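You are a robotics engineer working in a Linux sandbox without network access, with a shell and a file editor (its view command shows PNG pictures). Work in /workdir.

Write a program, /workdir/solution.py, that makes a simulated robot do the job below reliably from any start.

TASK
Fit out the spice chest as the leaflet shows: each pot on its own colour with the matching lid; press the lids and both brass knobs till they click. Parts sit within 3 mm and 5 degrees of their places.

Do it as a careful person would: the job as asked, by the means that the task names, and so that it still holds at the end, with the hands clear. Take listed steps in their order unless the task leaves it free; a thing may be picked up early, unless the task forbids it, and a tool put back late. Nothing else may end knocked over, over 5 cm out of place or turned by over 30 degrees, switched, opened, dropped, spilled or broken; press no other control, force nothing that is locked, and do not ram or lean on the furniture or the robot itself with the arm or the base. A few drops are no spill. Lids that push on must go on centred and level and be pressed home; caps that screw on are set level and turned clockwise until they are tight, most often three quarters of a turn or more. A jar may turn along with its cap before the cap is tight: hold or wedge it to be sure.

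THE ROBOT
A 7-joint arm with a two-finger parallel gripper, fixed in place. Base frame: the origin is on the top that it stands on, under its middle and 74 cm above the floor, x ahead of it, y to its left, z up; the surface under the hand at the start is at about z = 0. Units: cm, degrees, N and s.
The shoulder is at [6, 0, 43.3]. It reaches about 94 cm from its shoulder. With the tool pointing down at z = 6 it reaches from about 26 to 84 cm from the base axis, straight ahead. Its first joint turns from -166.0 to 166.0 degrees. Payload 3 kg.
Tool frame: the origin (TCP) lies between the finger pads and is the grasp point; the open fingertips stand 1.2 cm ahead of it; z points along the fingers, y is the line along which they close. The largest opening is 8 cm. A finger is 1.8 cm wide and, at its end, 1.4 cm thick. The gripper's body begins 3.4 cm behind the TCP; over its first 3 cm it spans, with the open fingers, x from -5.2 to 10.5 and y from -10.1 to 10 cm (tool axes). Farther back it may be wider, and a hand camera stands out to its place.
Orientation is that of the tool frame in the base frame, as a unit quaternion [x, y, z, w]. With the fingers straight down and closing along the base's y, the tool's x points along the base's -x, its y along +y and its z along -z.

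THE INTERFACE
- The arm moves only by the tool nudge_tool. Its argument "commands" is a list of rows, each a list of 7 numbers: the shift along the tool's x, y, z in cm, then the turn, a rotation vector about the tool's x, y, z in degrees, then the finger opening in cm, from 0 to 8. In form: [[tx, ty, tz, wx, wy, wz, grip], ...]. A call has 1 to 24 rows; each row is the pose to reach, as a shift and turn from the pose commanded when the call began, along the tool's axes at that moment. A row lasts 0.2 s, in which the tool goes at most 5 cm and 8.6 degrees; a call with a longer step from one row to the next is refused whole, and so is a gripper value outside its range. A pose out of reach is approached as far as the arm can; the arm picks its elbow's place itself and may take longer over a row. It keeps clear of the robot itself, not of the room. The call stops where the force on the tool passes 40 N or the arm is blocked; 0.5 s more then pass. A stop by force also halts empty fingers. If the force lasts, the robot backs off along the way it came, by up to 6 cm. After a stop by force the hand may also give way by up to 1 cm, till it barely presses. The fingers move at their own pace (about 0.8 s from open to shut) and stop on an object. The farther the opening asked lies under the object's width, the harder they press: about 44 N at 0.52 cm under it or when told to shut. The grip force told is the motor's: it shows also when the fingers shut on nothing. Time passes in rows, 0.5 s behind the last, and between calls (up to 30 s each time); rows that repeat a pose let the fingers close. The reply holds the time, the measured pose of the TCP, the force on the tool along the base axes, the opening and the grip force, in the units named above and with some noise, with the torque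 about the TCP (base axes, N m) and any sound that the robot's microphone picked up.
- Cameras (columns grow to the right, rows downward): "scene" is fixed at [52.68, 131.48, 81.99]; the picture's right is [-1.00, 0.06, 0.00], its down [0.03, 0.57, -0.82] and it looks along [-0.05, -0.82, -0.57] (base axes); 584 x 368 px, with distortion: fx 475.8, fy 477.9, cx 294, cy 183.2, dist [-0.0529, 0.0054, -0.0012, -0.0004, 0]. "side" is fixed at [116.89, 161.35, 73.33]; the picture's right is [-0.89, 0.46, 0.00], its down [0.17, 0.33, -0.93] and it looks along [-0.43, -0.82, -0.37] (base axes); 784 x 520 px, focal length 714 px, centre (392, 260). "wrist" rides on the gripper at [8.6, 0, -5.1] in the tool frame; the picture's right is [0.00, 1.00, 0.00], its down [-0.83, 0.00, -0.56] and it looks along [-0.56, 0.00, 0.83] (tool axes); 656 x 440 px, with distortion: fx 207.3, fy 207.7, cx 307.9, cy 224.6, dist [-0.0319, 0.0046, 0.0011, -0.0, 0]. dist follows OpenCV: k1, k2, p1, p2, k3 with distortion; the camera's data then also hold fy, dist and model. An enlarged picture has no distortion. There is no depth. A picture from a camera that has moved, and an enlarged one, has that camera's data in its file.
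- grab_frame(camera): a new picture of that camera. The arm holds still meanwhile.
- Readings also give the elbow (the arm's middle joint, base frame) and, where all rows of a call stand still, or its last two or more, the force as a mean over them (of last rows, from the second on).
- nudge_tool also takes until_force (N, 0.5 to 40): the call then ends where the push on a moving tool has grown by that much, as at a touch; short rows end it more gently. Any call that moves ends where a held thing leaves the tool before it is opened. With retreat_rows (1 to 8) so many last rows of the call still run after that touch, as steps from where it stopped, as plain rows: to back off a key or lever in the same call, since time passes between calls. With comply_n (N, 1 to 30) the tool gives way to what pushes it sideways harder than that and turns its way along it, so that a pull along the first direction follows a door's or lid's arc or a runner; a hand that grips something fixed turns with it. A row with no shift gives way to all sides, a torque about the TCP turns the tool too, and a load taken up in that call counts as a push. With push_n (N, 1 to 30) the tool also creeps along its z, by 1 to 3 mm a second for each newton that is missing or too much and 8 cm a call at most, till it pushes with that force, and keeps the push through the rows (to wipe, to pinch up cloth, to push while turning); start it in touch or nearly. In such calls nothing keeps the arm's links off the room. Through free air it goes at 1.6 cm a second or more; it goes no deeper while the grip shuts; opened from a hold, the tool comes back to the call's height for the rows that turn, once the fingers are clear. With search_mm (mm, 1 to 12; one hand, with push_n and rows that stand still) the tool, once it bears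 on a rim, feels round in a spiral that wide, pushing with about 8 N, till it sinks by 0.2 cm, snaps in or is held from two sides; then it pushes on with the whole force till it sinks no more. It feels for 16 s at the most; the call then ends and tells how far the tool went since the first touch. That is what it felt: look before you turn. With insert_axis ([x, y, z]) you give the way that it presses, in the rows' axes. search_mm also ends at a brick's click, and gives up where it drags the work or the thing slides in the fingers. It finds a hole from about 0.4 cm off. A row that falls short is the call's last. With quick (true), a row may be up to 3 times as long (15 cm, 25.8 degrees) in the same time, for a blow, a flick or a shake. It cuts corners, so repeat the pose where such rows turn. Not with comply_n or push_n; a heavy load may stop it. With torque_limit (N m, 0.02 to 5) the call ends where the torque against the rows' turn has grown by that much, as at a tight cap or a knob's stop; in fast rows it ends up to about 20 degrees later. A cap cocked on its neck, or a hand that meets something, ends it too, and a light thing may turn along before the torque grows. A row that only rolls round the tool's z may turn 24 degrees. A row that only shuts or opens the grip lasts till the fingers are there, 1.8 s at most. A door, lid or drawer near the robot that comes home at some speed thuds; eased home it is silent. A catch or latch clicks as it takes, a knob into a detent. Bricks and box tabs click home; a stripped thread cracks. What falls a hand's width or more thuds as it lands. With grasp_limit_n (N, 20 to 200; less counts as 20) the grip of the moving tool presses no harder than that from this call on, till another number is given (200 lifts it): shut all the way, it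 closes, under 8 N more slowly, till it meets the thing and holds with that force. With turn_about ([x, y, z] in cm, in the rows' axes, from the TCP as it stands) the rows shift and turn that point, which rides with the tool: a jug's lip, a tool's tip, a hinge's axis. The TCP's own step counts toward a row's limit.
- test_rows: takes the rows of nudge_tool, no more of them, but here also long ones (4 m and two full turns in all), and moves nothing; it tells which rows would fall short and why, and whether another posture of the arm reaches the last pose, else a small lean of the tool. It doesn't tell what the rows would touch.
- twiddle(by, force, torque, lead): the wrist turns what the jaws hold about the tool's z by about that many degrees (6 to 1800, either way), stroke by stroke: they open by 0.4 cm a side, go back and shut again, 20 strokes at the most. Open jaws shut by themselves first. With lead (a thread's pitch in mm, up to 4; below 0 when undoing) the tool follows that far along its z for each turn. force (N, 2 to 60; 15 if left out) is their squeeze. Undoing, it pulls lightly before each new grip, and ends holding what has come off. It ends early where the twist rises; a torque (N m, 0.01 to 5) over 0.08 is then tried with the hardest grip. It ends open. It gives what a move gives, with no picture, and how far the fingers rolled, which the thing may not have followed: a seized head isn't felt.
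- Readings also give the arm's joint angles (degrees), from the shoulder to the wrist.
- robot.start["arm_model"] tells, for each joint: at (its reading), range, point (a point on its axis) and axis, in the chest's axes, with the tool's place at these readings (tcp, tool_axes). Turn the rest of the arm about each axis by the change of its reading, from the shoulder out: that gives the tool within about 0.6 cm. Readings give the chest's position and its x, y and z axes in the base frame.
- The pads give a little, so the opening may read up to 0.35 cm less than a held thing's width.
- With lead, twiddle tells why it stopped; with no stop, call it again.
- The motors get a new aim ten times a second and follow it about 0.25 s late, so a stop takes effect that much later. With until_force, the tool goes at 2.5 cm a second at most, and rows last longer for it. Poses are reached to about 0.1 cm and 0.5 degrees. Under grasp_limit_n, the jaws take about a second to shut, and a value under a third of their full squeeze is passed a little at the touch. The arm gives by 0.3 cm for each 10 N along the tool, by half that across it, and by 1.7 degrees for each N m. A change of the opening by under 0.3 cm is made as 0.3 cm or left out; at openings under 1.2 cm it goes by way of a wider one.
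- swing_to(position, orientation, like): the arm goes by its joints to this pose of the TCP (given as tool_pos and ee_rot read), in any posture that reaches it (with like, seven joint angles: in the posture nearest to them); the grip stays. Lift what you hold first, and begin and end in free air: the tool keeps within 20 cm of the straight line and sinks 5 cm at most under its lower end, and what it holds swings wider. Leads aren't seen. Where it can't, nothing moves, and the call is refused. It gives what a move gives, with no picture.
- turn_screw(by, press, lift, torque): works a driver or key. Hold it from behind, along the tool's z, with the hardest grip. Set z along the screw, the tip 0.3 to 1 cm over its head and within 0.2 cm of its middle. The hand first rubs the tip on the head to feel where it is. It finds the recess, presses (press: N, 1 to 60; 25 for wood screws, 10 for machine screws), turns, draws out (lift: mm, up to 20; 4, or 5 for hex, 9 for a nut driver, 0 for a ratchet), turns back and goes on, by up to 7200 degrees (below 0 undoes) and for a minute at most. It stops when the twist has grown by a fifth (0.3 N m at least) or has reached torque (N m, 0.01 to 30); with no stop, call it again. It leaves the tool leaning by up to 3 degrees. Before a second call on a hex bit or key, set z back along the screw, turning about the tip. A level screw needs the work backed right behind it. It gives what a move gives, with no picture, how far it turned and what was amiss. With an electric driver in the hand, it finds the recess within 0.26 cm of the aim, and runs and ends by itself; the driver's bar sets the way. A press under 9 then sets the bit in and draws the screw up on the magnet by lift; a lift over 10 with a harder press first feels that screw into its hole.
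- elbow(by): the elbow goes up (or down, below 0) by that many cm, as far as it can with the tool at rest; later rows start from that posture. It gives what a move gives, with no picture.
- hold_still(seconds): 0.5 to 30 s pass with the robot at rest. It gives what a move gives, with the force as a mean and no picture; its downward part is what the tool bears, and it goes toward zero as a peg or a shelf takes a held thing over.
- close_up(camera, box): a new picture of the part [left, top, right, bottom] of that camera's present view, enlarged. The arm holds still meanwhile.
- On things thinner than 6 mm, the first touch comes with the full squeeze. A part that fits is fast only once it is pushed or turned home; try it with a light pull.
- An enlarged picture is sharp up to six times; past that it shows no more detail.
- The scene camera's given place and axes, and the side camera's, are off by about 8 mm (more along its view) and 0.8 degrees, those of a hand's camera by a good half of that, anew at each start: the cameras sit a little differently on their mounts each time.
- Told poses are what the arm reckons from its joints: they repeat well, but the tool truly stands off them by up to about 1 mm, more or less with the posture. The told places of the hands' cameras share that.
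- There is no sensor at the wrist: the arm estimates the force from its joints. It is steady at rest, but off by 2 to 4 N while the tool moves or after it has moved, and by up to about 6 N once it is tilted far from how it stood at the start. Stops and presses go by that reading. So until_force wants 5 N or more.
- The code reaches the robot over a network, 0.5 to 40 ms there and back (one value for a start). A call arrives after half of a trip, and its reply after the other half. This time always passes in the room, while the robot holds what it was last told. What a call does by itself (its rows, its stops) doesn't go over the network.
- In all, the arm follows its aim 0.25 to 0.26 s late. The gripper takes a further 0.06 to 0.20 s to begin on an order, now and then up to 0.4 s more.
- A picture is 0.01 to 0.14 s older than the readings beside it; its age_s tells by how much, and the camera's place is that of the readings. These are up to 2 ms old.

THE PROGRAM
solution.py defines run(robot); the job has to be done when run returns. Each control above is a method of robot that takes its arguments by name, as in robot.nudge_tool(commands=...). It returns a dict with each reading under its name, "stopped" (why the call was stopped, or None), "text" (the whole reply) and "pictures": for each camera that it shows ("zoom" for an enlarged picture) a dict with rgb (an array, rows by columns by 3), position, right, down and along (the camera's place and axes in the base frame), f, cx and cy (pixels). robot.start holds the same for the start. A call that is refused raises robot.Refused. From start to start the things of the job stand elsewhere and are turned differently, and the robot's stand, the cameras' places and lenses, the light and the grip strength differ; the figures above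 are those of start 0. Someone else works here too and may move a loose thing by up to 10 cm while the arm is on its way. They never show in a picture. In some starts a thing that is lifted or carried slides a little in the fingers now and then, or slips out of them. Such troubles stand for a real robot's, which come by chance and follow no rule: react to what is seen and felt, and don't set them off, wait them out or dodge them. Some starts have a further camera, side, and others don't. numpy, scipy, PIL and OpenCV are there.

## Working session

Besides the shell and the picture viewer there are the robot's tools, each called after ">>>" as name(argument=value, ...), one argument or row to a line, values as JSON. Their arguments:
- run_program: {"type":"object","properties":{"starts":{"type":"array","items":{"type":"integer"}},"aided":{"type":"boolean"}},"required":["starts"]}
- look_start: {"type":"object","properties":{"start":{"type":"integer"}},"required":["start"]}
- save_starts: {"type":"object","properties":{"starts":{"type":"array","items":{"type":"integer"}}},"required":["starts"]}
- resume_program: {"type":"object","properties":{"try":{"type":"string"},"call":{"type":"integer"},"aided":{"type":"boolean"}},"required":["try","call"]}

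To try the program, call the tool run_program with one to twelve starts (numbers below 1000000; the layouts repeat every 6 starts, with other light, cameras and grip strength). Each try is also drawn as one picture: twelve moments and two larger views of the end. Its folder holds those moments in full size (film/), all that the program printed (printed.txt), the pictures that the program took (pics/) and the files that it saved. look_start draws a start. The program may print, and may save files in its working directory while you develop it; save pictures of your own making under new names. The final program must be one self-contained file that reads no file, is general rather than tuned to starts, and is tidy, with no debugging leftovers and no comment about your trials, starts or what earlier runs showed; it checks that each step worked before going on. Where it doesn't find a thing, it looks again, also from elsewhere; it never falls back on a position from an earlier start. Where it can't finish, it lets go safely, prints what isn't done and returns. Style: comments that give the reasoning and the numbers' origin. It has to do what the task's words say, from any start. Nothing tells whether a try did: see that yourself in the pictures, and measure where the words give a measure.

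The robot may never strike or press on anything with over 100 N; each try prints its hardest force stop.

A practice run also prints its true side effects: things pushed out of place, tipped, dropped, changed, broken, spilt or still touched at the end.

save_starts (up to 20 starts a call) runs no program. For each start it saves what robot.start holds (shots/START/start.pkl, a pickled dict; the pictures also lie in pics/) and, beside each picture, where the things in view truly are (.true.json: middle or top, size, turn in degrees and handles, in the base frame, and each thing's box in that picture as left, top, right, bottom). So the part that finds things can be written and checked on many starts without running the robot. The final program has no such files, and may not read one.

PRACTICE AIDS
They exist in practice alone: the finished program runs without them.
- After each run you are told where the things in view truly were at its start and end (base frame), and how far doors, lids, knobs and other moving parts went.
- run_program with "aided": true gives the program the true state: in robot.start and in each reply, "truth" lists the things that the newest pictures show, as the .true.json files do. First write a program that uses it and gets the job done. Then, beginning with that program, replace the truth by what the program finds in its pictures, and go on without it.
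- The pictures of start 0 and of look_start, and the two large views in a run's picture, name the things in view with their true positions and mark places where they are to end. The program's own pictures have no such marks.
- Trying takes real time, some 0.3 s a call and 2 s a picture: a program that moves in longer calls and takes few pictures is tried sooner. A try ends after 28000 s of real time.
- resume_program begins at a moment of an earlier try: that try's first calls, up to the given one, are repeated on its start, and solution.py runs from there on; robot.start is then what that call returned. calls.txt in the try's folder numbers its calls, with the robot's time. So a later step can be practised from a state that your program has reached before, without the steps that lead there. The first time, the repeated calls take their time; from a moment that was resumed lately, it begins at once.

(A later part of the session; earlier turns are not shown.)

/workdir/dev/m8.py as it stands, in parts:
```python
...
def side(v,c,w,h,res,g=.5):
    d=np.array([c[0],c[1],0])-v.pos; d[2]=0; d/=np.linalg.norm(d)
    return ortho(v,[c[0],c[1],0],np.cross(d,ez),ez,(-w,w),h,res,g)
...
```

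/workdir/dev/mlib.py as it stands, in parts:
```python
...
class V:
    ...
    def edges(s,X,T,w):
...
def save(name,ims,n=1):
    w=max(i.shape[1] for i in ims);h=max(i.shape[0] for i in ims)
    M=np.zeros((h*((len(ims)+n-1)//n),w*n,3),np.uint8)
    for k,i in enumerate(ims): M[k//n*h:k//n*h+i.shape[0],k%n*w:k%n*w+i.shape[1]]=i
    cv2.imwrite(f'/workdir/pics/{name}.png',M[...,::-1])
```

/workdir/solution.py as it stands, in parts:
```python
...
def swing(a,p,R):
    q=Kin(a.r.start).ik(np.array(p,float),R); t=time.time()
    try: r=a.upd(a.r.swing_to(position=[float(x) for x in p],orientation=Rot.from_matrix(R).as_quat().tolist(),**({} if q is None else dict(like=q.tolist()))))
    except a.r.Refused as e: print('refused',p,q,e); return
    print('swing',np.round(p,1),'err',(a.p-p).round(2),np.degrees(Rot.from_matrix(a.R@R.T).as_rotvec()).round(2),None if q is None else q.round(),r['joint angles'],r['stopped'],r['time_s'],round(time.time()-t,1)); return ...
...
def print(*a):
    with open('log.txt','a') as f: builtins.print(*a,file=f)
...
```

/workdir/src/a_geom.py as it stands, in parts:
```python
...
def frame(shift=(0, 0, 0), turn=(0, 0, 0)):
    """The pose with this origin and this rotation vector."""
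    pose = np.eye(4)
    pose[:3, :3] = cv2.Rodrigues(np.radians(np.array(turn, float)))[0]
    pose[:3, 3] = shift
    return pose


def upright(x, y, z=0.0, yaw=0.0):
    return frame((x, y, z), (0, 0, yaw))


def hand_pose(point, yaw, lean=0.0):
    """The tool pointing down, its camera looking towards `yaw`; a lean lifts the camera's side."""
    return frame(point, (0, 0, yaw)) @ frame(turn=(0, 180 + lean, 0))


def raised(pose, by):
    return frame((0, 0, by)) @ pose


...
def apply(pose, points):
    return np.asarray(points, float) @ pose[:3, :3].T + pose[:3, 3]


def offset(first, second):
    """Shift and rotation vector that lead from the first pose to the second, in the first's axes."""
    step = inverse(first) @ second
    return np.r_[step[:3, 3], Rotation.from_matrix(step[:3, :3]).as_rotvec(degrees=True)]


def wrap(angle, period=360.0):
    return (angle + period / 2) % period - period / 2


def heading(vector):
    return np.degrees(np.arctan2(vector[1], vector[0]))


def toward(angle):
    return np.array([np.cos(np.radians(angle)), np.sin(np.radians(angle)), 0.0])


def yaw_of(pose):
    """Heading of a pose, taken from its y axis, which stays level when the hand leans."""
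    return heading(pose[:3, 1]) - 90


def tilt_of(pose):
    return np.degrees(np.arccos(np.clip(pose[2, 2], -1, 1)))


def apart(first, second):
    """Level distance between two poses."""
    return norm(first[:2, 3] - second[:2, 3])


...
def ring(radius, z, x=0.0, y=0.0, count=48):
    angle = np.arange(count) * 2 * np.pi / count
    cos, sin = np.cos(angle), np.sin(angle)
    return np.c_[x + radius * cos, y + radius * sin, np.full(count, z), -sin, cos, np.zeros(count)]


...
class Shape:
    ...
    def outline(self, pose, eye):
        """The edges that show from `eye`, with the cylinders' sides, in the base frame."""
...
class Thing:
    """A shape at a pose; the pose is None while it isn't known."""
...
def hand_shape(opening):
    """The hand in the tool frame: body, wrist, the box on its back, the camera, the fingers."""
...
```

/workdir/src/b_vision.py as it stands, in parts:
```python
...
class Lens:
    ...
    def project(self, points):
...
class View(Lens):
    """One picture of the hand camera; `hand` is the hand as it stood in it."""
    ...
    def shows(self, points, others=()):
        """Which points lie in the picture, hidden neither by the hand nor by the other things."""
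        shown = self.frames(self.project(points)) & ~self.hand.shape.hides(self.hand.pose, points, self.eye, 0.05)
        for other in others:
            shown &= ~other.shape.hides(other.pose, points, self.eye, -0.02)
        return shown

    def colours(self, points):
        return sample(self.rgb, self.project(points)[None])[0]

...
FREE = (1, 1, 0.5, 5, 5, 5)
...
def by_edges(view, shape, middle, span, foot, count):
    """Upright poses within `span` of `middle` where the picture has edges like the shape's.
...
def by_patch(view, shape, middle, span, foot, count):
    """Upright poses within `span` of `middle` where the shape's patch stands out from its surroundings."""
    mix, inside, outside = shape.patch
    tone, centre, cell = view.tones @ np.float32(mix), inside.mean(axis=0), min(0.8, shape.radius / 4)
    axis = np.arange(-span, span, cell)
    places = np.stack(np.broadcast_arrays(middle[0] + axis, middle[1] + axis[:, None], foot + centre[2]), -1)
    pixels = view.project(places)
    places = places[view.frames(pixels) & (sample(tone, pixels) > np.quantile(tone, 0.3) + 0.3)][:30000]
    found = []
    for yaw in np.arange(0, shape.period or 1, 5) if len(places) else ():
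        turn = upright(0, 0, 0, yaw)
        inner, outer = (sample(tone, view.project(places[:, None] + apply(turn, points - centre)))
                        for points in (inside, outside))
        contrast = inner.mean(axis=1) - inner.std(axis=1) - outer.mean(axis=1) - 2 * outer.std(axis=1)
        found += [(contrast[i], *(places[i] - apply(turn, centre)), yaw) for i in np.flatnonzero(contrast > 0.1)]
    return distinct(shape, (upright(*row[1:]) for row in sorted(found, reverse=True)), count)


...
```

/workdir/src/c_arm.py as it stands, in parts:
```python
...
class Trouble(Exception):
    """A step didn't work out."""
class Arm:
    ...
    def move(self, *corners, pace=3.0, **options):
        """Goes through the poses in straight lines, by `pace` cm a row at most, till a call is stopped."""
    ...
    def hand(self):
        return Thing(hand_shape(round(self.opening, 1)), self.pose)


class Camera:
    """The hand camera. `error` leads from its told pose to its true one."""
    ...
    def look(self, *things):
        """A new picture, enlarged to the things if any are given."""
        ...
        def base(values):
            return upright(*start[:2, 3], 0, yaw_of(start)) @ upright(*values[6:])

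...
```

View /workdir/pics/a.png

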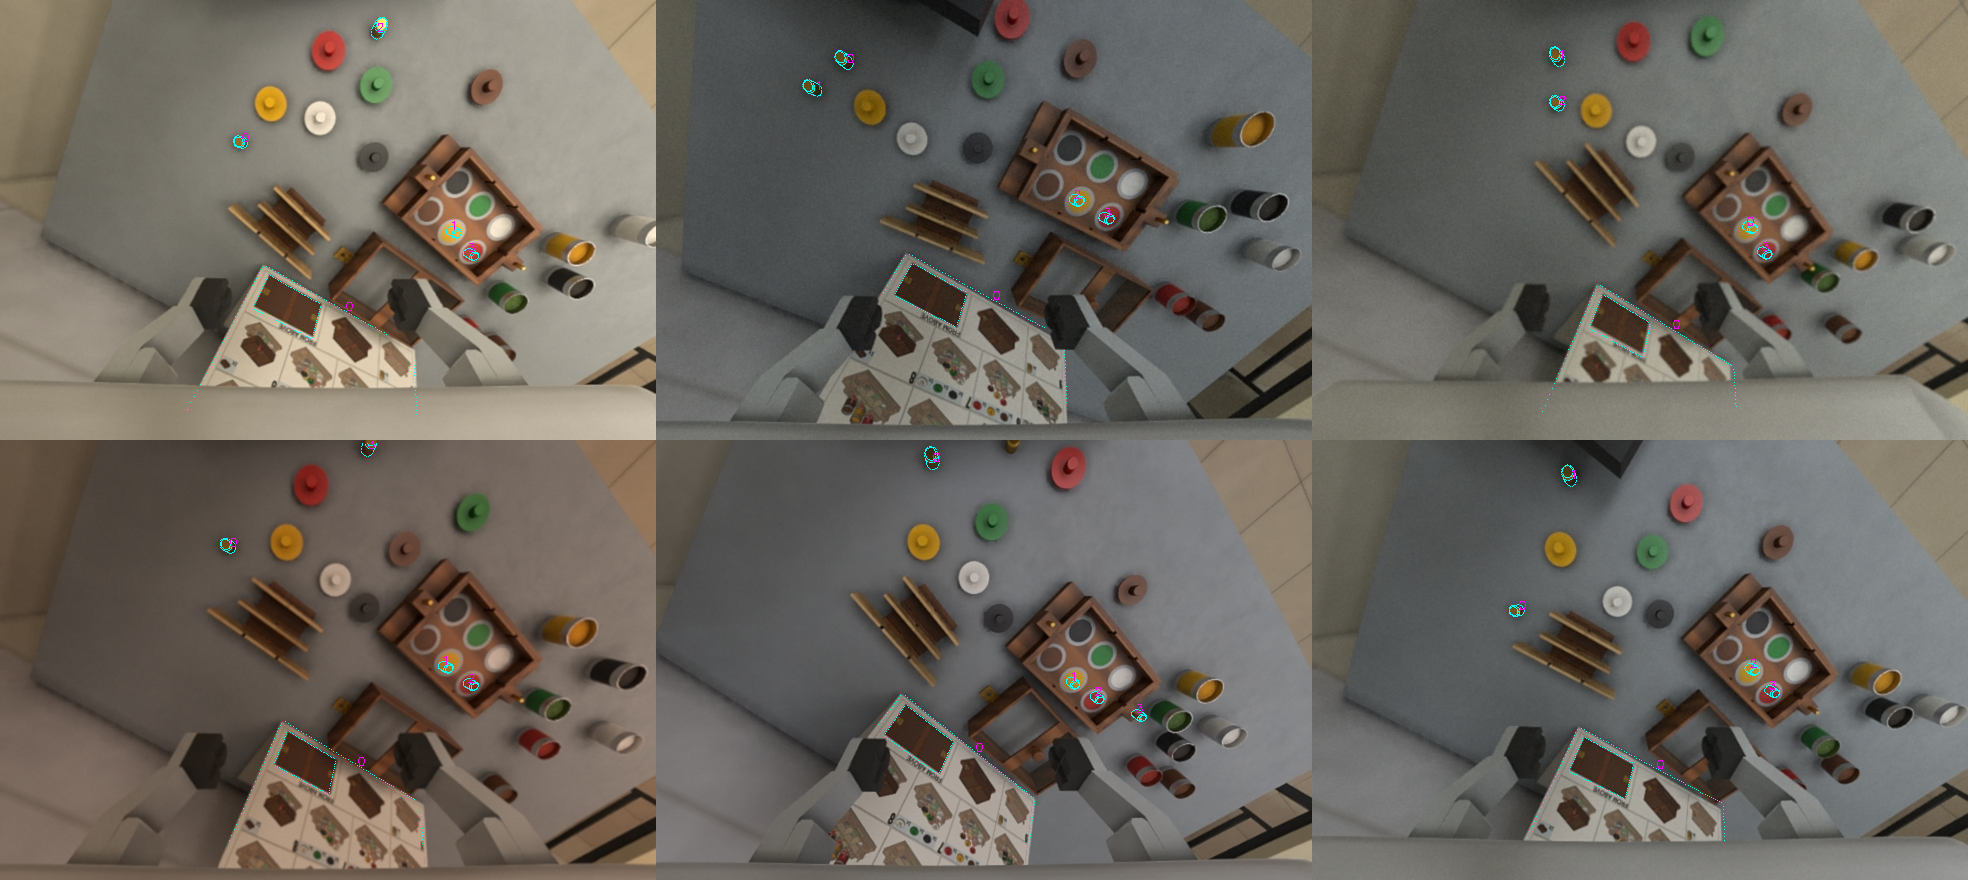

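```bash
cd /workdir && sed -i 's/np.quantile(tone, 0.3) + 0.3)/np.quantile(tone, 0.3) + 0.15)/' src/b_vision.py && cat > src/d_scene.py <<'E'


# ------------------------------------------------------------------------------------- scene

# The leaflet's order of the colours, with each one's red, green and blue against a mid grey.
COLOURS = {"brown": (0.85, 0.5, 0.35), "yellow": (1.6, 1.15, 0.2), "red": (1.4, 0.3, 0.25),
           "black": (0.35, 0.35, 0.35), "green": (0.4, 0.85, 0.35), "white": (1.7, 1.6, 1.5)}

# Where the survey looks from: bearing from the work, distance from the shoulder's axis, lean.
# Far out it keeps to the work's own bearing, since walls may stand to either side.
OUTLOOKS = [(0, 45, 25), (8, 62, 34), (-35, 38, 30), (-70, 38, 30), (30, 38, 30), (-12, 62, 34),
            (0, 36, 40), (22, 58, 34), (-45, 45, 15), (65, 38, 30)]
OUTLOOK_HEIGHT = 31                           # over the leaflet's top, which is at 27


def tint(rgb, grey=1.0):
    """Brightness and two measures of hue against a grey; a sheen shortens these, but keeps their direction."""
    red, green, blue = np.log(np.divide(rgb, grey) + 0.1)
    hue = np.array([red - green, (red + green) / 2 - blue])
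    return np.r_[np.max([red, green, blue]), hue / (norm(hue) + 0.25)]


def name_colours(tints, colours):
    """The best way to give each tint another of the colours."""
    costs = [[norm(seen - tint(COLOURS[colour])) ** 2 for colour in colours] for seen in tints]
    return [colours[column] for column in linear_sum_assignment(costs)[1]]


def read_tint(view, pose, face, grey):
    face, grey = (np.median(view.colours(apply(pose, edges[:, :3])), axis=0) for edges in (face, grey))
    return tint(face, grey + 1)


class Scene:
    """Where the things are, and the ways of finding that out."""

    def __init__(self, arm):
        self.arm, self.camera = arm, Camera(arm)
        self.base, self.cover = Thing(BASE, name="base"), Thing(COVER, name="cover")
        self.dividers = [Thing(LONG, name="long divider"), Thing(SHORT, name="first short divider"),
                         Thing(SHORT, name="second short divider")]
        self.pots = {colour: Thing(POT, name=f"{colour} pot") for colour in COLOURS}
        self.lids = {colour: Thing(LID, name=f"{colour} lid") for colour in COLOURS}
        self.knobs = [Thing(KNOB, name="first knob"), Thing(KNOB, name="second knob")]
        # Large things come first, so that their details aren't taken for small ones.
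        self.things = [Thing(STAND, np.eye(4)), self.base, Thing(LEAFLET, name="leaflet"), self.cover,
                       *self.dividers, *self.pots.values(), *self.lids.values(), *self.knobs]
        self.spots = {}

    def known(self, *but):
        return [thing for thing in self.things if thing.pose is not None and thing not in but]

    def missing(self):
        return [thing for thing in self.things if thing.pose is None]

    def overlook(self, bearing, distance, lean):
        """Rises straight up, swings to an outlook and takes a picture there."""
        arm, bearing = self.arm, np.clip(bearing, -110, 110)       # the stand's post is at 138
        if arm.pose[2, 3] < OUTLOOK_HEIGHT - 1:
            arm.move(raised(arm.aim, OUTLOOK_HEIGHT - arm.aim[2, 3]))
        arm.swing(hand_pose(arm.shoulder + distance * toward(bearing) + OUTLOOK_HEIGHT * UP, bearing, lean))
        return self.camera.look()

    def find_base(self):
        """Finds the base with the camera as told, starting where the room's camera is aimed."""
        room = self.arm.robot.start["pictures"]["scene"]
        aim = room["position"] - room["along"] * room["position"][2] / room["along"][2]
        for turn, distance, lean in OUTLOOKS:
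            view = self.overlook(heading(aim - self.arm.shoulder) + turn, distance, lean)
            for guess in by_edges(view, BASE, view.eye, 34, 0, 4):
                pose, score, shown = fit(view, BASE, fit(view, BASE, guess, FREE)[0], FREE)
                if score > 0.5 and shown > 0.7:
                    self.base.pose = upright(*pose[:2, 3], 0, yaw_of(pose))
                    return
        raise Trouble("the base isn't to be seen")

    def calibrate(self):
        """Looks at the base from several sides, near and far, which shows how the camera sits on the hand."""
        bearing, sightings = heading(self.base.pose[:3, 3] - self.arm.shoulder), []
        for turn, lean, height in ((0, 34, 24), (0, 0, 16), (-80, 20, 19), (80, 20, 19), (160, 10, 18)):
            tool = hand_pose(self.base.pose[:3, 3] + height * UP, bearing + turn, lean)
            eye, along = (tool @ self.camera.mount)[:3, [3, 2]].T
            tool[:2, 3] += (self.base.pose[:3, 3] - eye + along * (eye[2] - WALL_TOP) / along[2])[:2] * 0.7
            self.arm.swing(tool)
            view = self.camera.look(self.base)
            guesses = by_edges(view, BASE, self.base.pose[:3, 3], 4, 0, 3)
            fits = [fit(view, BASE, fit(view, BASE, guess, FREE, 0.8)[0], FREE, 0.3) for guess in guesses]
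            pose, score, _ = max(fits, key=lambda result: result[1], default=(None, 0, 0))
            if score < 0.45:
                raise Trouble("the base isn't where it was")
            sightings.append((view, pose @ upright(0, 0, 0, 180 * (pose[:3, 0] @ self.base.pose[:3, 0] < 0))))
        self.base.pose = self.camera.calibrate(sightings)
        tints = [np.median([read_tint(view, pose, ring(1.3, FLOOR, *spot), ring(2.3, FLOOR, *spot))
                            for view, pose in sightings], axis=0) for spot in SPOTS]
        self.spots = dict(zip(name_colours(tints, list(COLOURS)), SPOTS))

    def is_free(self, thing):
        return all(other.distance(thing.skin).min() > -0.1 for other in self.known()
                   if apart(thing.pose, other.pose) < thing.shape.radius + other.shape.radius)

    def search(self, view, shape):
        """Finds missing things of one shape in a picture; each is proved in an enlarged one."""
        foot = RACK_FLOOR if shape in (LONG, SHORT) else 0
        guesses = (by_patch if shape.patch else by_edges)(view, shape, view.eye, 34, foot, 4 if shape.radius > 12 else 24)
        fits = [fit(view, shape, guess, reach=1.5 if shape is LEAFLET else 0.5, others=self.known()) for guess in guesses]
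        for pose, score, shown in sorted(fits, key=lambda result: -result[1]):
            wanted = [thing for thing in self.missing() if thing.shape is shape]
            if not wanted or score < 0.35 or shown < 0.7 - 0.3 * (shape is LEAFLET) or not self.is_free(Thing(shape, pose)):
                continue
            close = self.camera.look(Thing(shape, pose))
            pose, score, _ = fit(close, shape, pose, others=self.known())
            if score > 0.4:
                wanted[0].pose = pose
                wanted[0].tint = read_tint(close, pose, ring(1.5, 0.9 if shape is LID else 3), ring(4.5, 0))

    def survey(self):
        bearing = heading(self.base.pose[:3, 3] - self.arm.shoulder)
        for turn, distance, lean in OUTLOOKS[:5]:
            view = self.overlook(bearing + turn, distance, lean)
            for shape in dict.fromkeys(thing.shape for thing in self.missing()):
                self.search(view, shape)
            if not self.missing():
                return
E
cat > src/e_job.py <<'E'


def run(robot):
    scene = Scene(Arm(robot))
    scene.find_base()
    scene.calibrate()
    log(offset(np.eye(4), scene.camera.error), scene.spots)
    scene.survey()
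    for t in scene.things: log(t.name, P(t.pose), getattr(t, 'tint', ''))
E
cat > dev/wrap.py <<'E'

# ======== dev wrapper
import pickle, time, traceback, os
np.set_printoptions(precision=2, suppress=True, linewidth=220)
def log(*a):
    with open('log.txt','a') as f: print(*a,file=f)
def P(p):
    if p is None: return 'None'
    if p[2,2]<0: return '(%.2f %.2f %.2f y%.1f l%.1f)'%(*p[:3,3],wrap(yaw_of(p)),np.degrees(np.arcsin(p[2,0])))
    return '(%.2f %.2f %.2f y%.2f t%.1f)'%(*p[:3,3],wrap(yaw_of(p)),tilt_of(p))
def _nm(s): return next((k for k,v in globals().items() if v is s),'?')
_V=[]; _F=[]
_vi=View.__init__
def _vinit(self,picture,camera,hand):
    _vi(self,picture,camera,hand); self.n=len(_V)
    _V.append(dict({k:v for k,v in picture.items() if k!='rgb'},png=cv2.imencode('.png',picture['rgb'])[1],camera=camera,tool=hand.pose,opening=_R.op))
View.__init__=_vinit
_fit=fit
def fit(view,shape,pose,*a,**k):
    r=_fit(view,shape,pose,*a,**k)
    who=[f.name for f in traceback.extract_stack(limit=4)][:-1]; who=[w for w in who if w[0]!='<'][-1]
    kk=dict(zip(('give','reach','others','pivot'),a),**k); kk['others']=[(_nm(o.shape),o.pose) for o in kk.get('others',())]
    _F.append((view.n,_nm(shape),pose,kk,r,who))
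    if not(who=='search' and view.dist.any() and (r[1]<.35 or r[2]<.4)): log('   fit v%d'%view.n,who,_nm(shape),P(r[0]),'s%.2f v%.2f'%r[1:],'d',offset(pose,r[0]))
    return r
class _Rob:
    def __init__(s,r): s.r=r; s.start=r.start; s.Refused=r.Refused; s.op=8; s.n=0
    def __getattr__(s,name):
        def f(**k):
            s.n+=1
            try: r=getattr(s.r,name)(**k)
            except s.Refused as e: log('  #%d REFUSED'%s.n,name,e); raise
            if 'tool_pos' in r and name not in('grab_frame','close_up'):
                s.op=r['opening']; p=frame(r['tool_pos'],Rotation.from_quat(r['ee_rot']).as_rotvec(degrees=True))
                ex={a:b for a,b in r.items() if a not in('stopped','text','time_s','tool_pos','ee_rot','force','moment','opening','gripper_force','joint angles','elbow','chest position','chest axes','pictures','truth')}
                log('  #%d'%s.n,name[:5],len(k.get('commands',())),{a:b for a,b in k.items() if a not in('commands','position','orientation','like')} or '',P(p),'F',r['force'],'M',r['moment'],'op',r['opening'],r['gripper_force'],'t',r['time_s'],np.round(r['joint angles']).astype(int) if name=='swing_to' else '',r['stopped'] or '',ex or '')
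                with open('texts.txt','a') as g: print('#%d'%s.n,r['text'],file=g)
            elif name=='test_rows': log('  #%d test'%s.n,{a:b for a,b in r.items() if a!='pictures'})
            return r
        return f
_run=run
def run(robot):
    global _R
    _R=_Rob(robot); t=time.time()
    try: _run(_R)
    except Exception: log(traceback.format_exc()); print(traceback.format_exc()[-400:])
    log('real %.0f cpu %.0f views %d'%(time.time()-t,time.process_time(),len(_V)))
    for i in range(0,len(_V),20): pickle.dump(_V[i:i+20],open('views%03d.pkl'%i,'wb'))
    pickle.dump(_F,open('fits.pkl','wb'))
E
cat > build.sh <<'E'
#!/bin/bash
# build.sh [final]
cd /workdir; cat src/*.py > solution.py; [ "$1" = final ] || cat dev/wrap.py $1 >> solution.py; python3 -m py_compile solution.py && wc -l solution.py
E
cat > dev/lib.py <<'E'
import pickle,time,json,sys,glob
exec(''.join(open(f).read() for f in sorted(glob.glob('/workdir/src/*.py'))))
from mlib import save
np.set_printoptions(precision=2,suppress=True,linewidth=200)
def P(p):
    if p[2,2]<0: return '(%.2f %.2f %.2f y%.1f l%.1f)'%(*p[:3,3],wrap(yaw_of(p)),np.degrees(np.arcsin(p[2,0])))
    return '(%.2f %.2f %.2f y%.2f t%.1f)'%(*p[:3,3],wrap(yaw_of(p)),tilt_of(p))
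class Run:
    def __init__(s,d):
        s.d=sorted(glob.glob(f'/workdir/runs/*_start{d}'))[-1] if '_' not in str(d) else '/workdir/runs/'+d
        s.F=pickle.load(open(s.d+'/fits.pkl','rb')); s.c={}
    def view(s,n):
        k=n//20*20
        if k not in s.c: s.c[k]=pickle.load(open(s.d+'/views%03d.pkl'%k,'rb'))
        p=s.c[k][n-k]; return View(dict(p,rgb=cv2.imdecode(p['png'],1)),p['camera'],Thing(hand_shape(round(p['opening'],1)),p['tool']))
    def args(s,f): return dict(f[3],others=[Thing(globals()[a],b) for a,b in f[3]['others']])
def draw(v,items,txt='',gain=1.3):
    im=np.clip(v.rgb*gain,0,255).astype(np.uint8)
    for sh,p,t,oth in items:
        e=sh.outline(p,v.eye); e=e[v.shows(e[:,:3],oth)]
        for u in v.project(e[:,:3]): cv2.circle(im,(int(round(u[0])),int(round(u[1]))),0 if v.dist.any() else 1,(0,255,255),-1)
        cv2.putText(im,t,tuple(int(a) for a in v.project(p[:3,3])),0,.5,(255,0,255))
    cv2.putText(im,txt,(4,16),0,.6,(255,255,0),2)
    return im
E
cat > dev/show.py <<'E'
# show.py NCOL scale start:view[,view] ...   (suffix r = raw)
from lib import *
import lib
ims=[]
for a in sys.argv[3:]:
    s,vs=a.split(':'); R=Run(s)
    for n in vs.split(','):
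        raw=n.endswith('r'); n=int(n.rstrip('r')); last={}
        for f in R.F:
            if f[0]==n and f[1]!='?': last[(f[1],tuple((f[4][0][:2,3]/3).round()))]=f
        im=draw(R.view(n),[] if raw else [(getattr(lib,f[1]),f[4][0],'%s %.2f'%(f[1],f[4][1]),R.args(f)['others']) for f in last.values()],f'{s}:{n}')
        ims.append(cv2.resize(im,None,fx=float(sys.argv[2]),fy=float(sys.argv[2]),interpolation=cv2.INTER_AREA))
save('a',ims,int(sys.argv[1]))
E
chmod +x build.sh; ./build.sh
```

```text
818 solution.py
```

>>> run_program(
  starts=[1,14,9],
)

```text
start 1: the program ran to its end; ended at 30 s after 42 calls; force stops 0; side effects: none; picture: runs/006_start1/film.png
truly, at the start (base frame, cm): teak chest base middle [40.4, -20.5, 3.0], turned -179.0 degrees; long divider middle [21.1, -41.3, 2.1], turned -178.0 degrees; short divider middle [20.7, -33.3, 2.1], turned -178.0 degrees; short divider middle [20.9, -37.3, 2.1], turned -178.0 degrees; brown spice pot middle [78.9, -31.6, 2.5], turned -164.0 degrees; red spice pot middle [69.9, -31.3, 2.5], turned -166.0 degrees; yellow spice pot middle [56.0, -3.0, 2.5], turned -161.0 degrees; green spice pot middle [60.8, -16.1, 2.5], turned 178.0 degrees; black spice pot middle [68.7, -9.9, 2.5], turned -179.0 degrees; chest cover middle [50.7, -38.2, 3.9], turned 180.0 degrees; white spice pot middle [79.6, -15.2, 2.5], turned 153.0 degrees; red pot lid middle [17.1, -6.3, 1.1], turned -171.0 degrees; brown pot lid middle [28.5, -5.9, 1.1], turned 174.0 degrees; white pot lid middle [10.6, -27.4, 1.1], turned -167.0 degrees; green pot lid middle [17.7, -14.6, 1.1], turned -143.0 degrees; black pot lid middle [20.8, -23.9, 1.1], turned -174.0 degrees
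truly, at the end (base frame, cm): teak chest base middle [40.4, -20.5, 3.0], turned -179.0 degrees; long divider middle [21.1, -41.3, 2.1], turned -178.0 degrees; short divider middle [20.7, -33.3, 2.1], turned -178.0 degrees; short divider middle [20.9, -37.3, 2.1], turned -178.0 degrees; brown spice pot middle [78.9, -31.6, 2.5], turned -164.0 degrees; red spice pot middle [69.9, -31.3, 2.5], turned -166.0 degrees; yellow spice pot middle [56.0, -3.0, 2.5], turned -161.0 degrees; green spice pot middle [60.8, -16.1, 2.5], turned 178.0 degrees; black spice pot middle [68.7, -9.9, 2.5], turned -179.0 degrees; chest cover middle [50.7, -38.2, 3.9], turned 180.0 degrees; white spice pot middle [79.6, -15.2, 2.5], turned 153.0 degrees; red pot lid middle [17.1, -6.3, 1.1], turned -171.0 degrees; brown pot lid middle [28.5, -5.9, 1.1], turned 174.0 degrees; white pot lid middle [10.6, -27.4, 1.1], turned -167.0 degrees; green pot lid middle [17.7, -14.6, 1.1], turned -143.0 degrees; black pot lid middle [20.8, -23.9, 1.1], turned -174.0 degrees

start 14: the program ran to its end; ended at 3 s after 4 calls; force stops 0; side effects: none; picture: runs/006_start14/film.png
truly, at the start (base frame, cm): teak chest base middle [49.7, 20.6, 3.0], turned -141.0 degrees; long divider middle [42.4, -12.4, 2.1], turned -148.0 degrees; short divider middle [38.2, -5.6, 2.1], turned -148.0 degrees; short divider middle [40.3, -9.0, 2.1], turned -148.0 degrees; brown spice pot middle [79.6, 41.7, 2.5], turned -165.0 degrees; red spice pot middle [76.7, 25.5, 2.5], turned -120.0 degrees; yellow spice pot middle [60.1, 39.8, 2.5], turned -133.0 degrees; green spice pot middle [64.1, 33.3, 2.5], turned -148.0 degrees; black spice pot middle [53.0, 47.9, 2.5], turned -105.0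 degrees; chest cover middle [64.9, 7.9, 3.9], turned -137.0 degrees; white spice pot middle [61.2, 54.8, 2.5], turned -130.0 degrees; red pot lid middle [19.4, 0.3, 1.1], turned -148.0 degrees; brown pot lid middle [31.9, 26.0, 1.1], turned -164.0 degrees; white pot lid middle [33.4, -0.2, 1.1], turned -124.0 degrees; green pot lid middle [20.1, 11.2, 1.1], turned -170.0 degrees; black pot lid middle [36.9, 6.3, 1.1], turned -131.0 degrees
truly, at the end (base frame, cm): teak chest base middle [49.7, 20.6, 3.0], turned -141.0 degrees; long divider middle [42.4, -12.4, 2.1], turned -148.0 degrees; short divider middle [38.2, -5.6, 2.1], turned -148.0 degrees; short divider middle [40.3, -9.0, 2.1], turned -148.0 degrees; brown spice pot middle [79.6, 41.7, 2.5], turned -165.0 degrees; red spice pot middle [76.7, 25.5, 2.5], turned -120.0 degrees; yellow spice pot middle [60.1, 39.8, 2.5], turned -133.0 degrees; green spice pot middle [64.1, 33.3, 2.5], turned -148.0 degrees; black spice pot middle [53.0, 47.9, 2.5], turned -105.0 degrees; chest cover middle [64.9, 7.9, 3.9], turned -137.0 degrees; white spice pot middle [61.2, 54.8, 2.5], turned -130.0 degrees; red pot lid middle [19.4, 0.3, 1.1], turned -148.0 degrees; brown pot lid middle [31.9, 26.0, 1.1], turned -164.0 degrees; white pot lid middle [33.4, -0.2, 1.1], turned -124.0 degrees; green pot lid middle [20.1, 11.2, 1.1], turned -170.0 degrees; black pot lid middle [36.9, 6.3, 1.1], turned -131.0 degrees
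Traceback (most recent call last):
  File "solution.py", line 814, in run
    try: _run(_R)
         ~~~~^^^^
  File "solution.py", line 766, in run
    scene.calibrate()
    ~~~~~~~~~~~~~~~^^
  File "solution.py", line 727, in calibrate
    raise Trouble("the base isn't where it was")
<run_path>.Trouble: the base isn't where it was

start 9: the program ran to its end; ended at 33 s after 40 calls; force stops 0; side effects: none; picture: runs/006_start9/film.png
truly, at the start (base frame, cm): teak chest base middle [48.1, 20.8, 3.0], turned -139.0 degrees; long divider middle [41.9, -13.7, 2.1], turned -136.0 degrees; short divider middle [36.3, -7.9, 2.1], turned -136.0 degrees; short divider middle [39.1, -10.8, 2.1], turned -136.0 degrees; brown spice pot middle [82.6, 31.8, 2.5], turned -140.0 degrees; red spice pot middle [70.9, 38.0, 2.5], turned -140.0 degrees; yellow spice pot middle [47.2, 38.0, 2.5], turned -134.0 degrees; green spice pot middle [61.4, 37.5, 2.5], turned -125.0 degrees; black spice pot middle [56.8, 49.2, 2.5], turned -113.0 degrees; chest cover middle [65.3, 7.7, 3.9], turned -133.0 degrees; white spice pot middle [72.2, 54.4, 2.5], turned -159.0 degrees; red pot lid middle [20.4, -1.9, 1.1], turned -111.0 degrees; brown pot lid middle [30.8, 11.2, 1.1], turned -125.0 degrees; white pot lid middle [33.6, 0.0, 1.1], turned -136.0 degrees; green pot lid middle [27.2, 21.6, 1.1], turned -156.0 degrees; black pot lid middle [38.7, 4.4, 1.1], turned -135.0 degrees
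truly, at the end (base frame, cm): teak chest base middle [48.1, 20.8, 3.0], turned -139.0 degrees; long divider middle [41.9, -13.7, 2.1], turned -136.0 degrees; short divider middle [36.3, -7.9, 2.1], turned -136.0 degrees; short divider middle [39.1, -10.8, 2.1], turned -136.0 degrees; brown spice pot middle [82.6, 31.8, 2.5], turned -140.0 degrees; red spice pot middle [70.9, 38.0, 2.5], turned -140.0 degrees; yellow spice pot middle [47.2, 38.0, 2.5], turned -134.0 degrees; green spice pot middle [61.4, 37.5, 2.5], turned -125.0 degrees; black spice pot middle [56.8, 49.2, 2.5], turned -113.0 degrees; chest cover middle [65.3, 7.7, 3.9], turned -133.0 degrees; white spice pot middle [72.2, 54.4, 2.5], turned -159.0 degrees; red pot lid middle [20.4, -1.9, 1.1], turned -111.0 degrees; brown pot lid middle [30.8, 11.2, 1.1], turned -125.0 degrees; white pot lid middle [33.6, 0.0, 1.1], turned -136.0 degrees; green pot lid middle [27.2, 21.6, 1.1], turned -156.0 degrees; black pot lid middle [38.7, 4.4, 1.1], turned -135.0 degrees
```

```bash
cd /workdir && head -30 runs/006_start14/log.txt | cut -c1-170; cut -c1-100 runs/006_start1/log.txt | grep -v 's0.[012]' | grep -v 'calibrate\|find_base' | sed 's/ d \[.*//' | awk '!/search/ || $2!=p {print} {p=$2}'; python3 dev/show.py 3 0.8 14:0,1 1:1,2,3,5
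```

```text
  #1 swing 0  (46.16 20.33 31.00 y27.0 l24.9) F [0.3, 0.4, -0.5] M [0.19, -0.15, 0.0] op 8.01 0.1 t 1.5 [ 23   7   4 126   0  72   0]  
   fit v0 find_base BASE (49.81 20.48 -1.47 y39.20 t0.8) s0.62 v1.00 d [-0.22 -0.12 -1.47  0.17  0.75 -0.8 ]
   fit v0 find_base BASE (49.82 20.48 -1.50 y39.20 t0.7) s0.63 v1.00 d [ 0.01 -0.01 -0.03 -0.11 -0.09  0.  ]
  #3 swing 0  (52.46 21.72 23.97 y25.0 l33.9) F [0.2, -0.3, 0.8] M [0.03, -0.28, -0.13] op 8.01 0.1 t 3.3 [ 25  29   0 106   0  80   0]  
   fit v1 calibrate BASE (50.07 20.74 0.10 y39.43 t2.0) s0.32 v1.00 d [-0.07  0.    0.1  -0.98 -1.69 -0.55]
   fit v1 calibrate BASE (50.04 20.78 0.12 y39.30 t1.6) s0.32 v1.00 d [ 0.01  0.05  0.02  0.69  0.16 -0.15]
   fit v1 calibrate BASE (49.46 19.35 -0.00 y44.20 t3.5) s0.21 v1.00 d [ 0.01  0.09 -0.    3.52  0.16 -0.79]
   fit v1 calibrate BASE (49.46 19.33 0.03 y44.35 t3.9) s0.21 v1.00 d [-0.02 -0.01  0.03  0.34 -0.19  0.15]
   fit v1 calibrate BASE (50.79 20.11 0.12 y33.18 t3.5) s0.19 v1.00 d [-0.07  0.32  0.12  3.41 -0.51  0.67]
   fit v1 calibrate BASE (50.75 20.08 0.20 y33.35 t4.0) s0.20 v1.00 d [-0.04  0.    0.08  0.13 -1.36  0.16]
Traceback (most recent call last):
  File "solution.py", line 814, in run
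    try: _run(_R)
         ~~~~^^^^
  File "solution.py", line 766, in run
    scene.calibrate()
    ~~~~~~~~~~~~~~~^^
  File "solution.py", line 727, in calibrate
    raise Trouble("the base isn't where it was")
<run_path>.Trouble: the base isn't where it was

real 3 cpu 1 views 2
  #1 nudge 1  (25.05 -36.40 30.95 y0.0 l-0.0) F [1.3, 0.3, 0.3] M [-0.07, 0.17, -0.02] op 8.0 0.1 t 
  #2 swing 0  (45.75 -21.14 31.02 y-28.1 l25.1) F [-1.5, 1.2, 2.7] M [-0.11, -0.28, 0.08] op 8.0 0.1
  #4 swing 0  (43.33 -22.26 23.99 y-31.0 l34.1) F [0.4, -0.3, 3.0] M [-0.08, -0.12, 0.09] op 8.0 0.0
  #6 swing 0  (39.07 -19.68 15.99 y-31.0 l-0.1) F [1.9, 0.2, 1.1] M [-0.27, 0.11, 0.04] op 8.0 0.1 t
  #8 swing 0  (40.52 -21.19 18.99 y-110.9 l20.3) F [-1.0, -1.5, -0.5] M [-0.05, 0.0, 0.1] op 8.0 0.1
  #10 swing 0  (41.06 -20.29 18.98 y49.3 l20.1) F [0.8, -0.2, 0.2] M [-0.08, 0.11, -0.05] op 8.0 0.0
  #12 swing 0  (41.34 -21.48 17.93 y129.1 l10.1) F [1.9, 1.5, 1.1] M [-0.22, 0.21, 0.12] op 8.0 0.1 
[ 0.07 -0.12  0.15  0.42 -0.17  0.35] {'brown': (-6.5, -3.25), 'black': (-6.5, 3.25), 'yellow': (0.0
  #14 nudge 5  (41.31 -21.43 31.06 y129.1 l10.1) F [0.9, 1.3, -1.6] M [-0.33, 0.13, 0.02] op 8.0 0.0
  #15 swing 0  (44.60 -23.12 30.95 y-30.6 l25.3) F [-0.3, 0.7, 1.8] M [-0.23, -0.11, 0.12] op 8.0 0.
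   fit v6 search LEAFLET (38.14 -50.34 -0.00 y170.74 t0.0) s0.60 v0.56
   fit v7 search LEAFLET (38.14 -50.33 -0.00 y170.74 t0.0) s0.60 v0.56
   fit v6 search COVER (50.67 -38.28 -0.00 y-0.09 t0.0) s0.60 v0.90
   fit v8 search COVER (50.67 -38.24 -0.00 y-0.16 t0.0) s0.84 v0.90
   fit v6 search LONG (21.09 -41.38 0.50 y2.50 t0.0) s0.82 v1.00
   fit v9 search LONG (21.07 -41.39 0.50 y2.55 t0.0) s0.92 v1.00
   fit v6 search SHORT (20.90 -37.40 0.50 y2.47 t0.0) s0.80 v1.00
   fit v10 search SHORT (20.88 -37.41 0.50 y2.57 t0.0) s0.93 v1.00
   fit v11 search SHORT (24.29 -41.25 0.50 y2.56 t0.0) s0.84 v1.00
   fit v6 search POT (46.25 -17.39 0.00 y-0.00 t0.0) s0.73 v0.85
   fit v12 search POT (60.71 -16.12 0.00 y0.00 t0.0) s0.77 v0.91
   fit v13 search POT (55.93 -3.01 0.00 y0.01 t0.0) s0.78 v1.00
   fit v14 search POT (69.83 -31.29 0.00 y-0.00 t0.0) s0.75 v1.00
   fit v15 search POT (13.81 -26.79 -0.00 y-0.00 t0.0) s0.43 v1.00
   fit v16 search POT (29.61 -7.79 -0.00 y-0.00 t0.0) s0.37 v1.00
   fit v17 search POT (20.09 -15.45 -0.00 y0.01 t0.0) s0.34 v1.00
   fit v18 search POT (19.47 -8.17 0.00 y-0.00 t0.0) s0.35 v1.00
   fit v6 search LID (17.05 -6.48 -0.00 y-0.00 t0.0) s0.68 v1.00
   fit v19 search LID (20.75 -24.04 -0.00 y0.00 t0.0) s0.75 v1.00
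   fit v20 search LID (17.62 -14.69 -0.00 y-0.00 t0.0) s0.79 v1.00
   fit v21 search LID (16.97 -6.45 -0.00 y-0.00 t0.0) s0.82 v1.00
   fit v22 search LID (28.42 -6.05 -0.00 y0.00 t0.0) s0.81 v1.00
  #33 swing 0  (63.11 -24.05 31.00 y-23.1 l33.7) F [-0.5, -1.0, 1.7] M [-0.16, -0.18, 0.02] op 8.0 0
   fit v23 search POT (41.85 -23.67 0.00 y0.00 t0.0) s0.60 v0.81
   fit v24 search POT (78.74 -31.60 0.00 y0.00 t0.0) s0.71 v1.00
   fit v25 search POT (68.52 -9.88 0.00 y-0.00 t0.0) s0.81 v1.00
   fit v23 search LID (28.41 -6.05 -0.00 y-0.00 t0.0) s0.62 v0.97
   fit v26 search LID (28.38 -6.06 -0.00 y-0.00 t0.0) s0.88 v0.74
  #38 swing 0  (21.52 -34.70 31.01 y-65.7 l29.9) F [1.0, -0.6, 0.9] M [-0.15, -0.05, 0.08] op 8.0 0.
   fit v27 search LID (2.74 -26.17 -0.00 y-0.00 t0.0) s0.77 v1.00
   fit v28 search LID (2.74 -26.13 -0.00 y0.00 t0.0) s0.76 v1.00
   fit v27 search KNOB (-2.82 -21.79 -0.00 y-0.00 t0.0) s0.52 v1.00
   fit v29 search KNOB (-6.23 -27.43 -0.00 y-0.00 t0.0) s0.69 v1.00
   fit v30 search KNOB (-2.86 -21.78 -0.00 y-0.00 t0.0) s0.69 v1.00
 (0.00 0.00 0.00 y0.00 t0.0) 
base (40.37 -20.53 -0.05 y1.37 t0.0) 
leaflet (38.14 -50.33 -0.00 y170.74 t0.0) [0.3  0.22 0.31]
cover (50.67 -38.24 -0.00 y-0.16 t0.0) [0.11 0.38 0.56]
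long divider (21.07 -41.39 0.50 y2.55 t0.0) [ 0.4  -0.02 -0.58]
first short divider (20.88 -37.41 0.50 y2.57 t0.0) [-0.05  0.12 -0.03]
second short divider (24.29 -41.25 0.50 y2.56 t0.0) [ 0.08  0.26 -0.04]
brown pot (60.71 -16.12 0.00 y0.00 t0.0) [-0.08 -0.2   0.61]
yellow pot (55.93 -3.01 0.00 y0.01 t0.0) [0.39 0.25 0.78]
red pot (69.83 -31.29 0.00 y-0.00 t0.0) [0.02 0.51 0.38]
black pot (13.81 -26.79 -0.00 y-0.00 t0.0) [0.35 0.17 0.26]
green pot (78.74 -31.60 0.00 y0.00 t0.0) [-0.01  0.38  0.57]
white pot (68.52 -9.88 0.00 y-0.00 t0.0) [-0.6   0.23  0.26]
brown lid (20.75 -24.04 -0.00 y0.00 t0.0) [-0.87  0.11  0.2 ]
yellow lid (17.62 -14.69 -0.00 y-0.00 t0.0) [-0.02 -0.73  0.27]
red lid (16.97 -6.45 -0.00 y-0.00 t0.0) [0.36 0.73 0.46]
black lid (28.42 -6.05 -0.00 y0.00 t0.0) [-0.11  0.45  0.48]
green lid (28.38 -6.06 -0.00 y-0.00 t0.0) [-0.15  0.45  0.53]
white lid (2.74 -26.13 -0.00 y0.00 t0.0) [0.56 0.16 0.86]
first knob (-6.23 -27.43 -0.00 y-0.00 t0.0) [ 0.03 -0.01  0.06]
second knob (-2.86 -21.78 -0.00 y-0.00 t0.0) [0.03 0.05 0.1 ]
real 29 cpu 6 views 31
```

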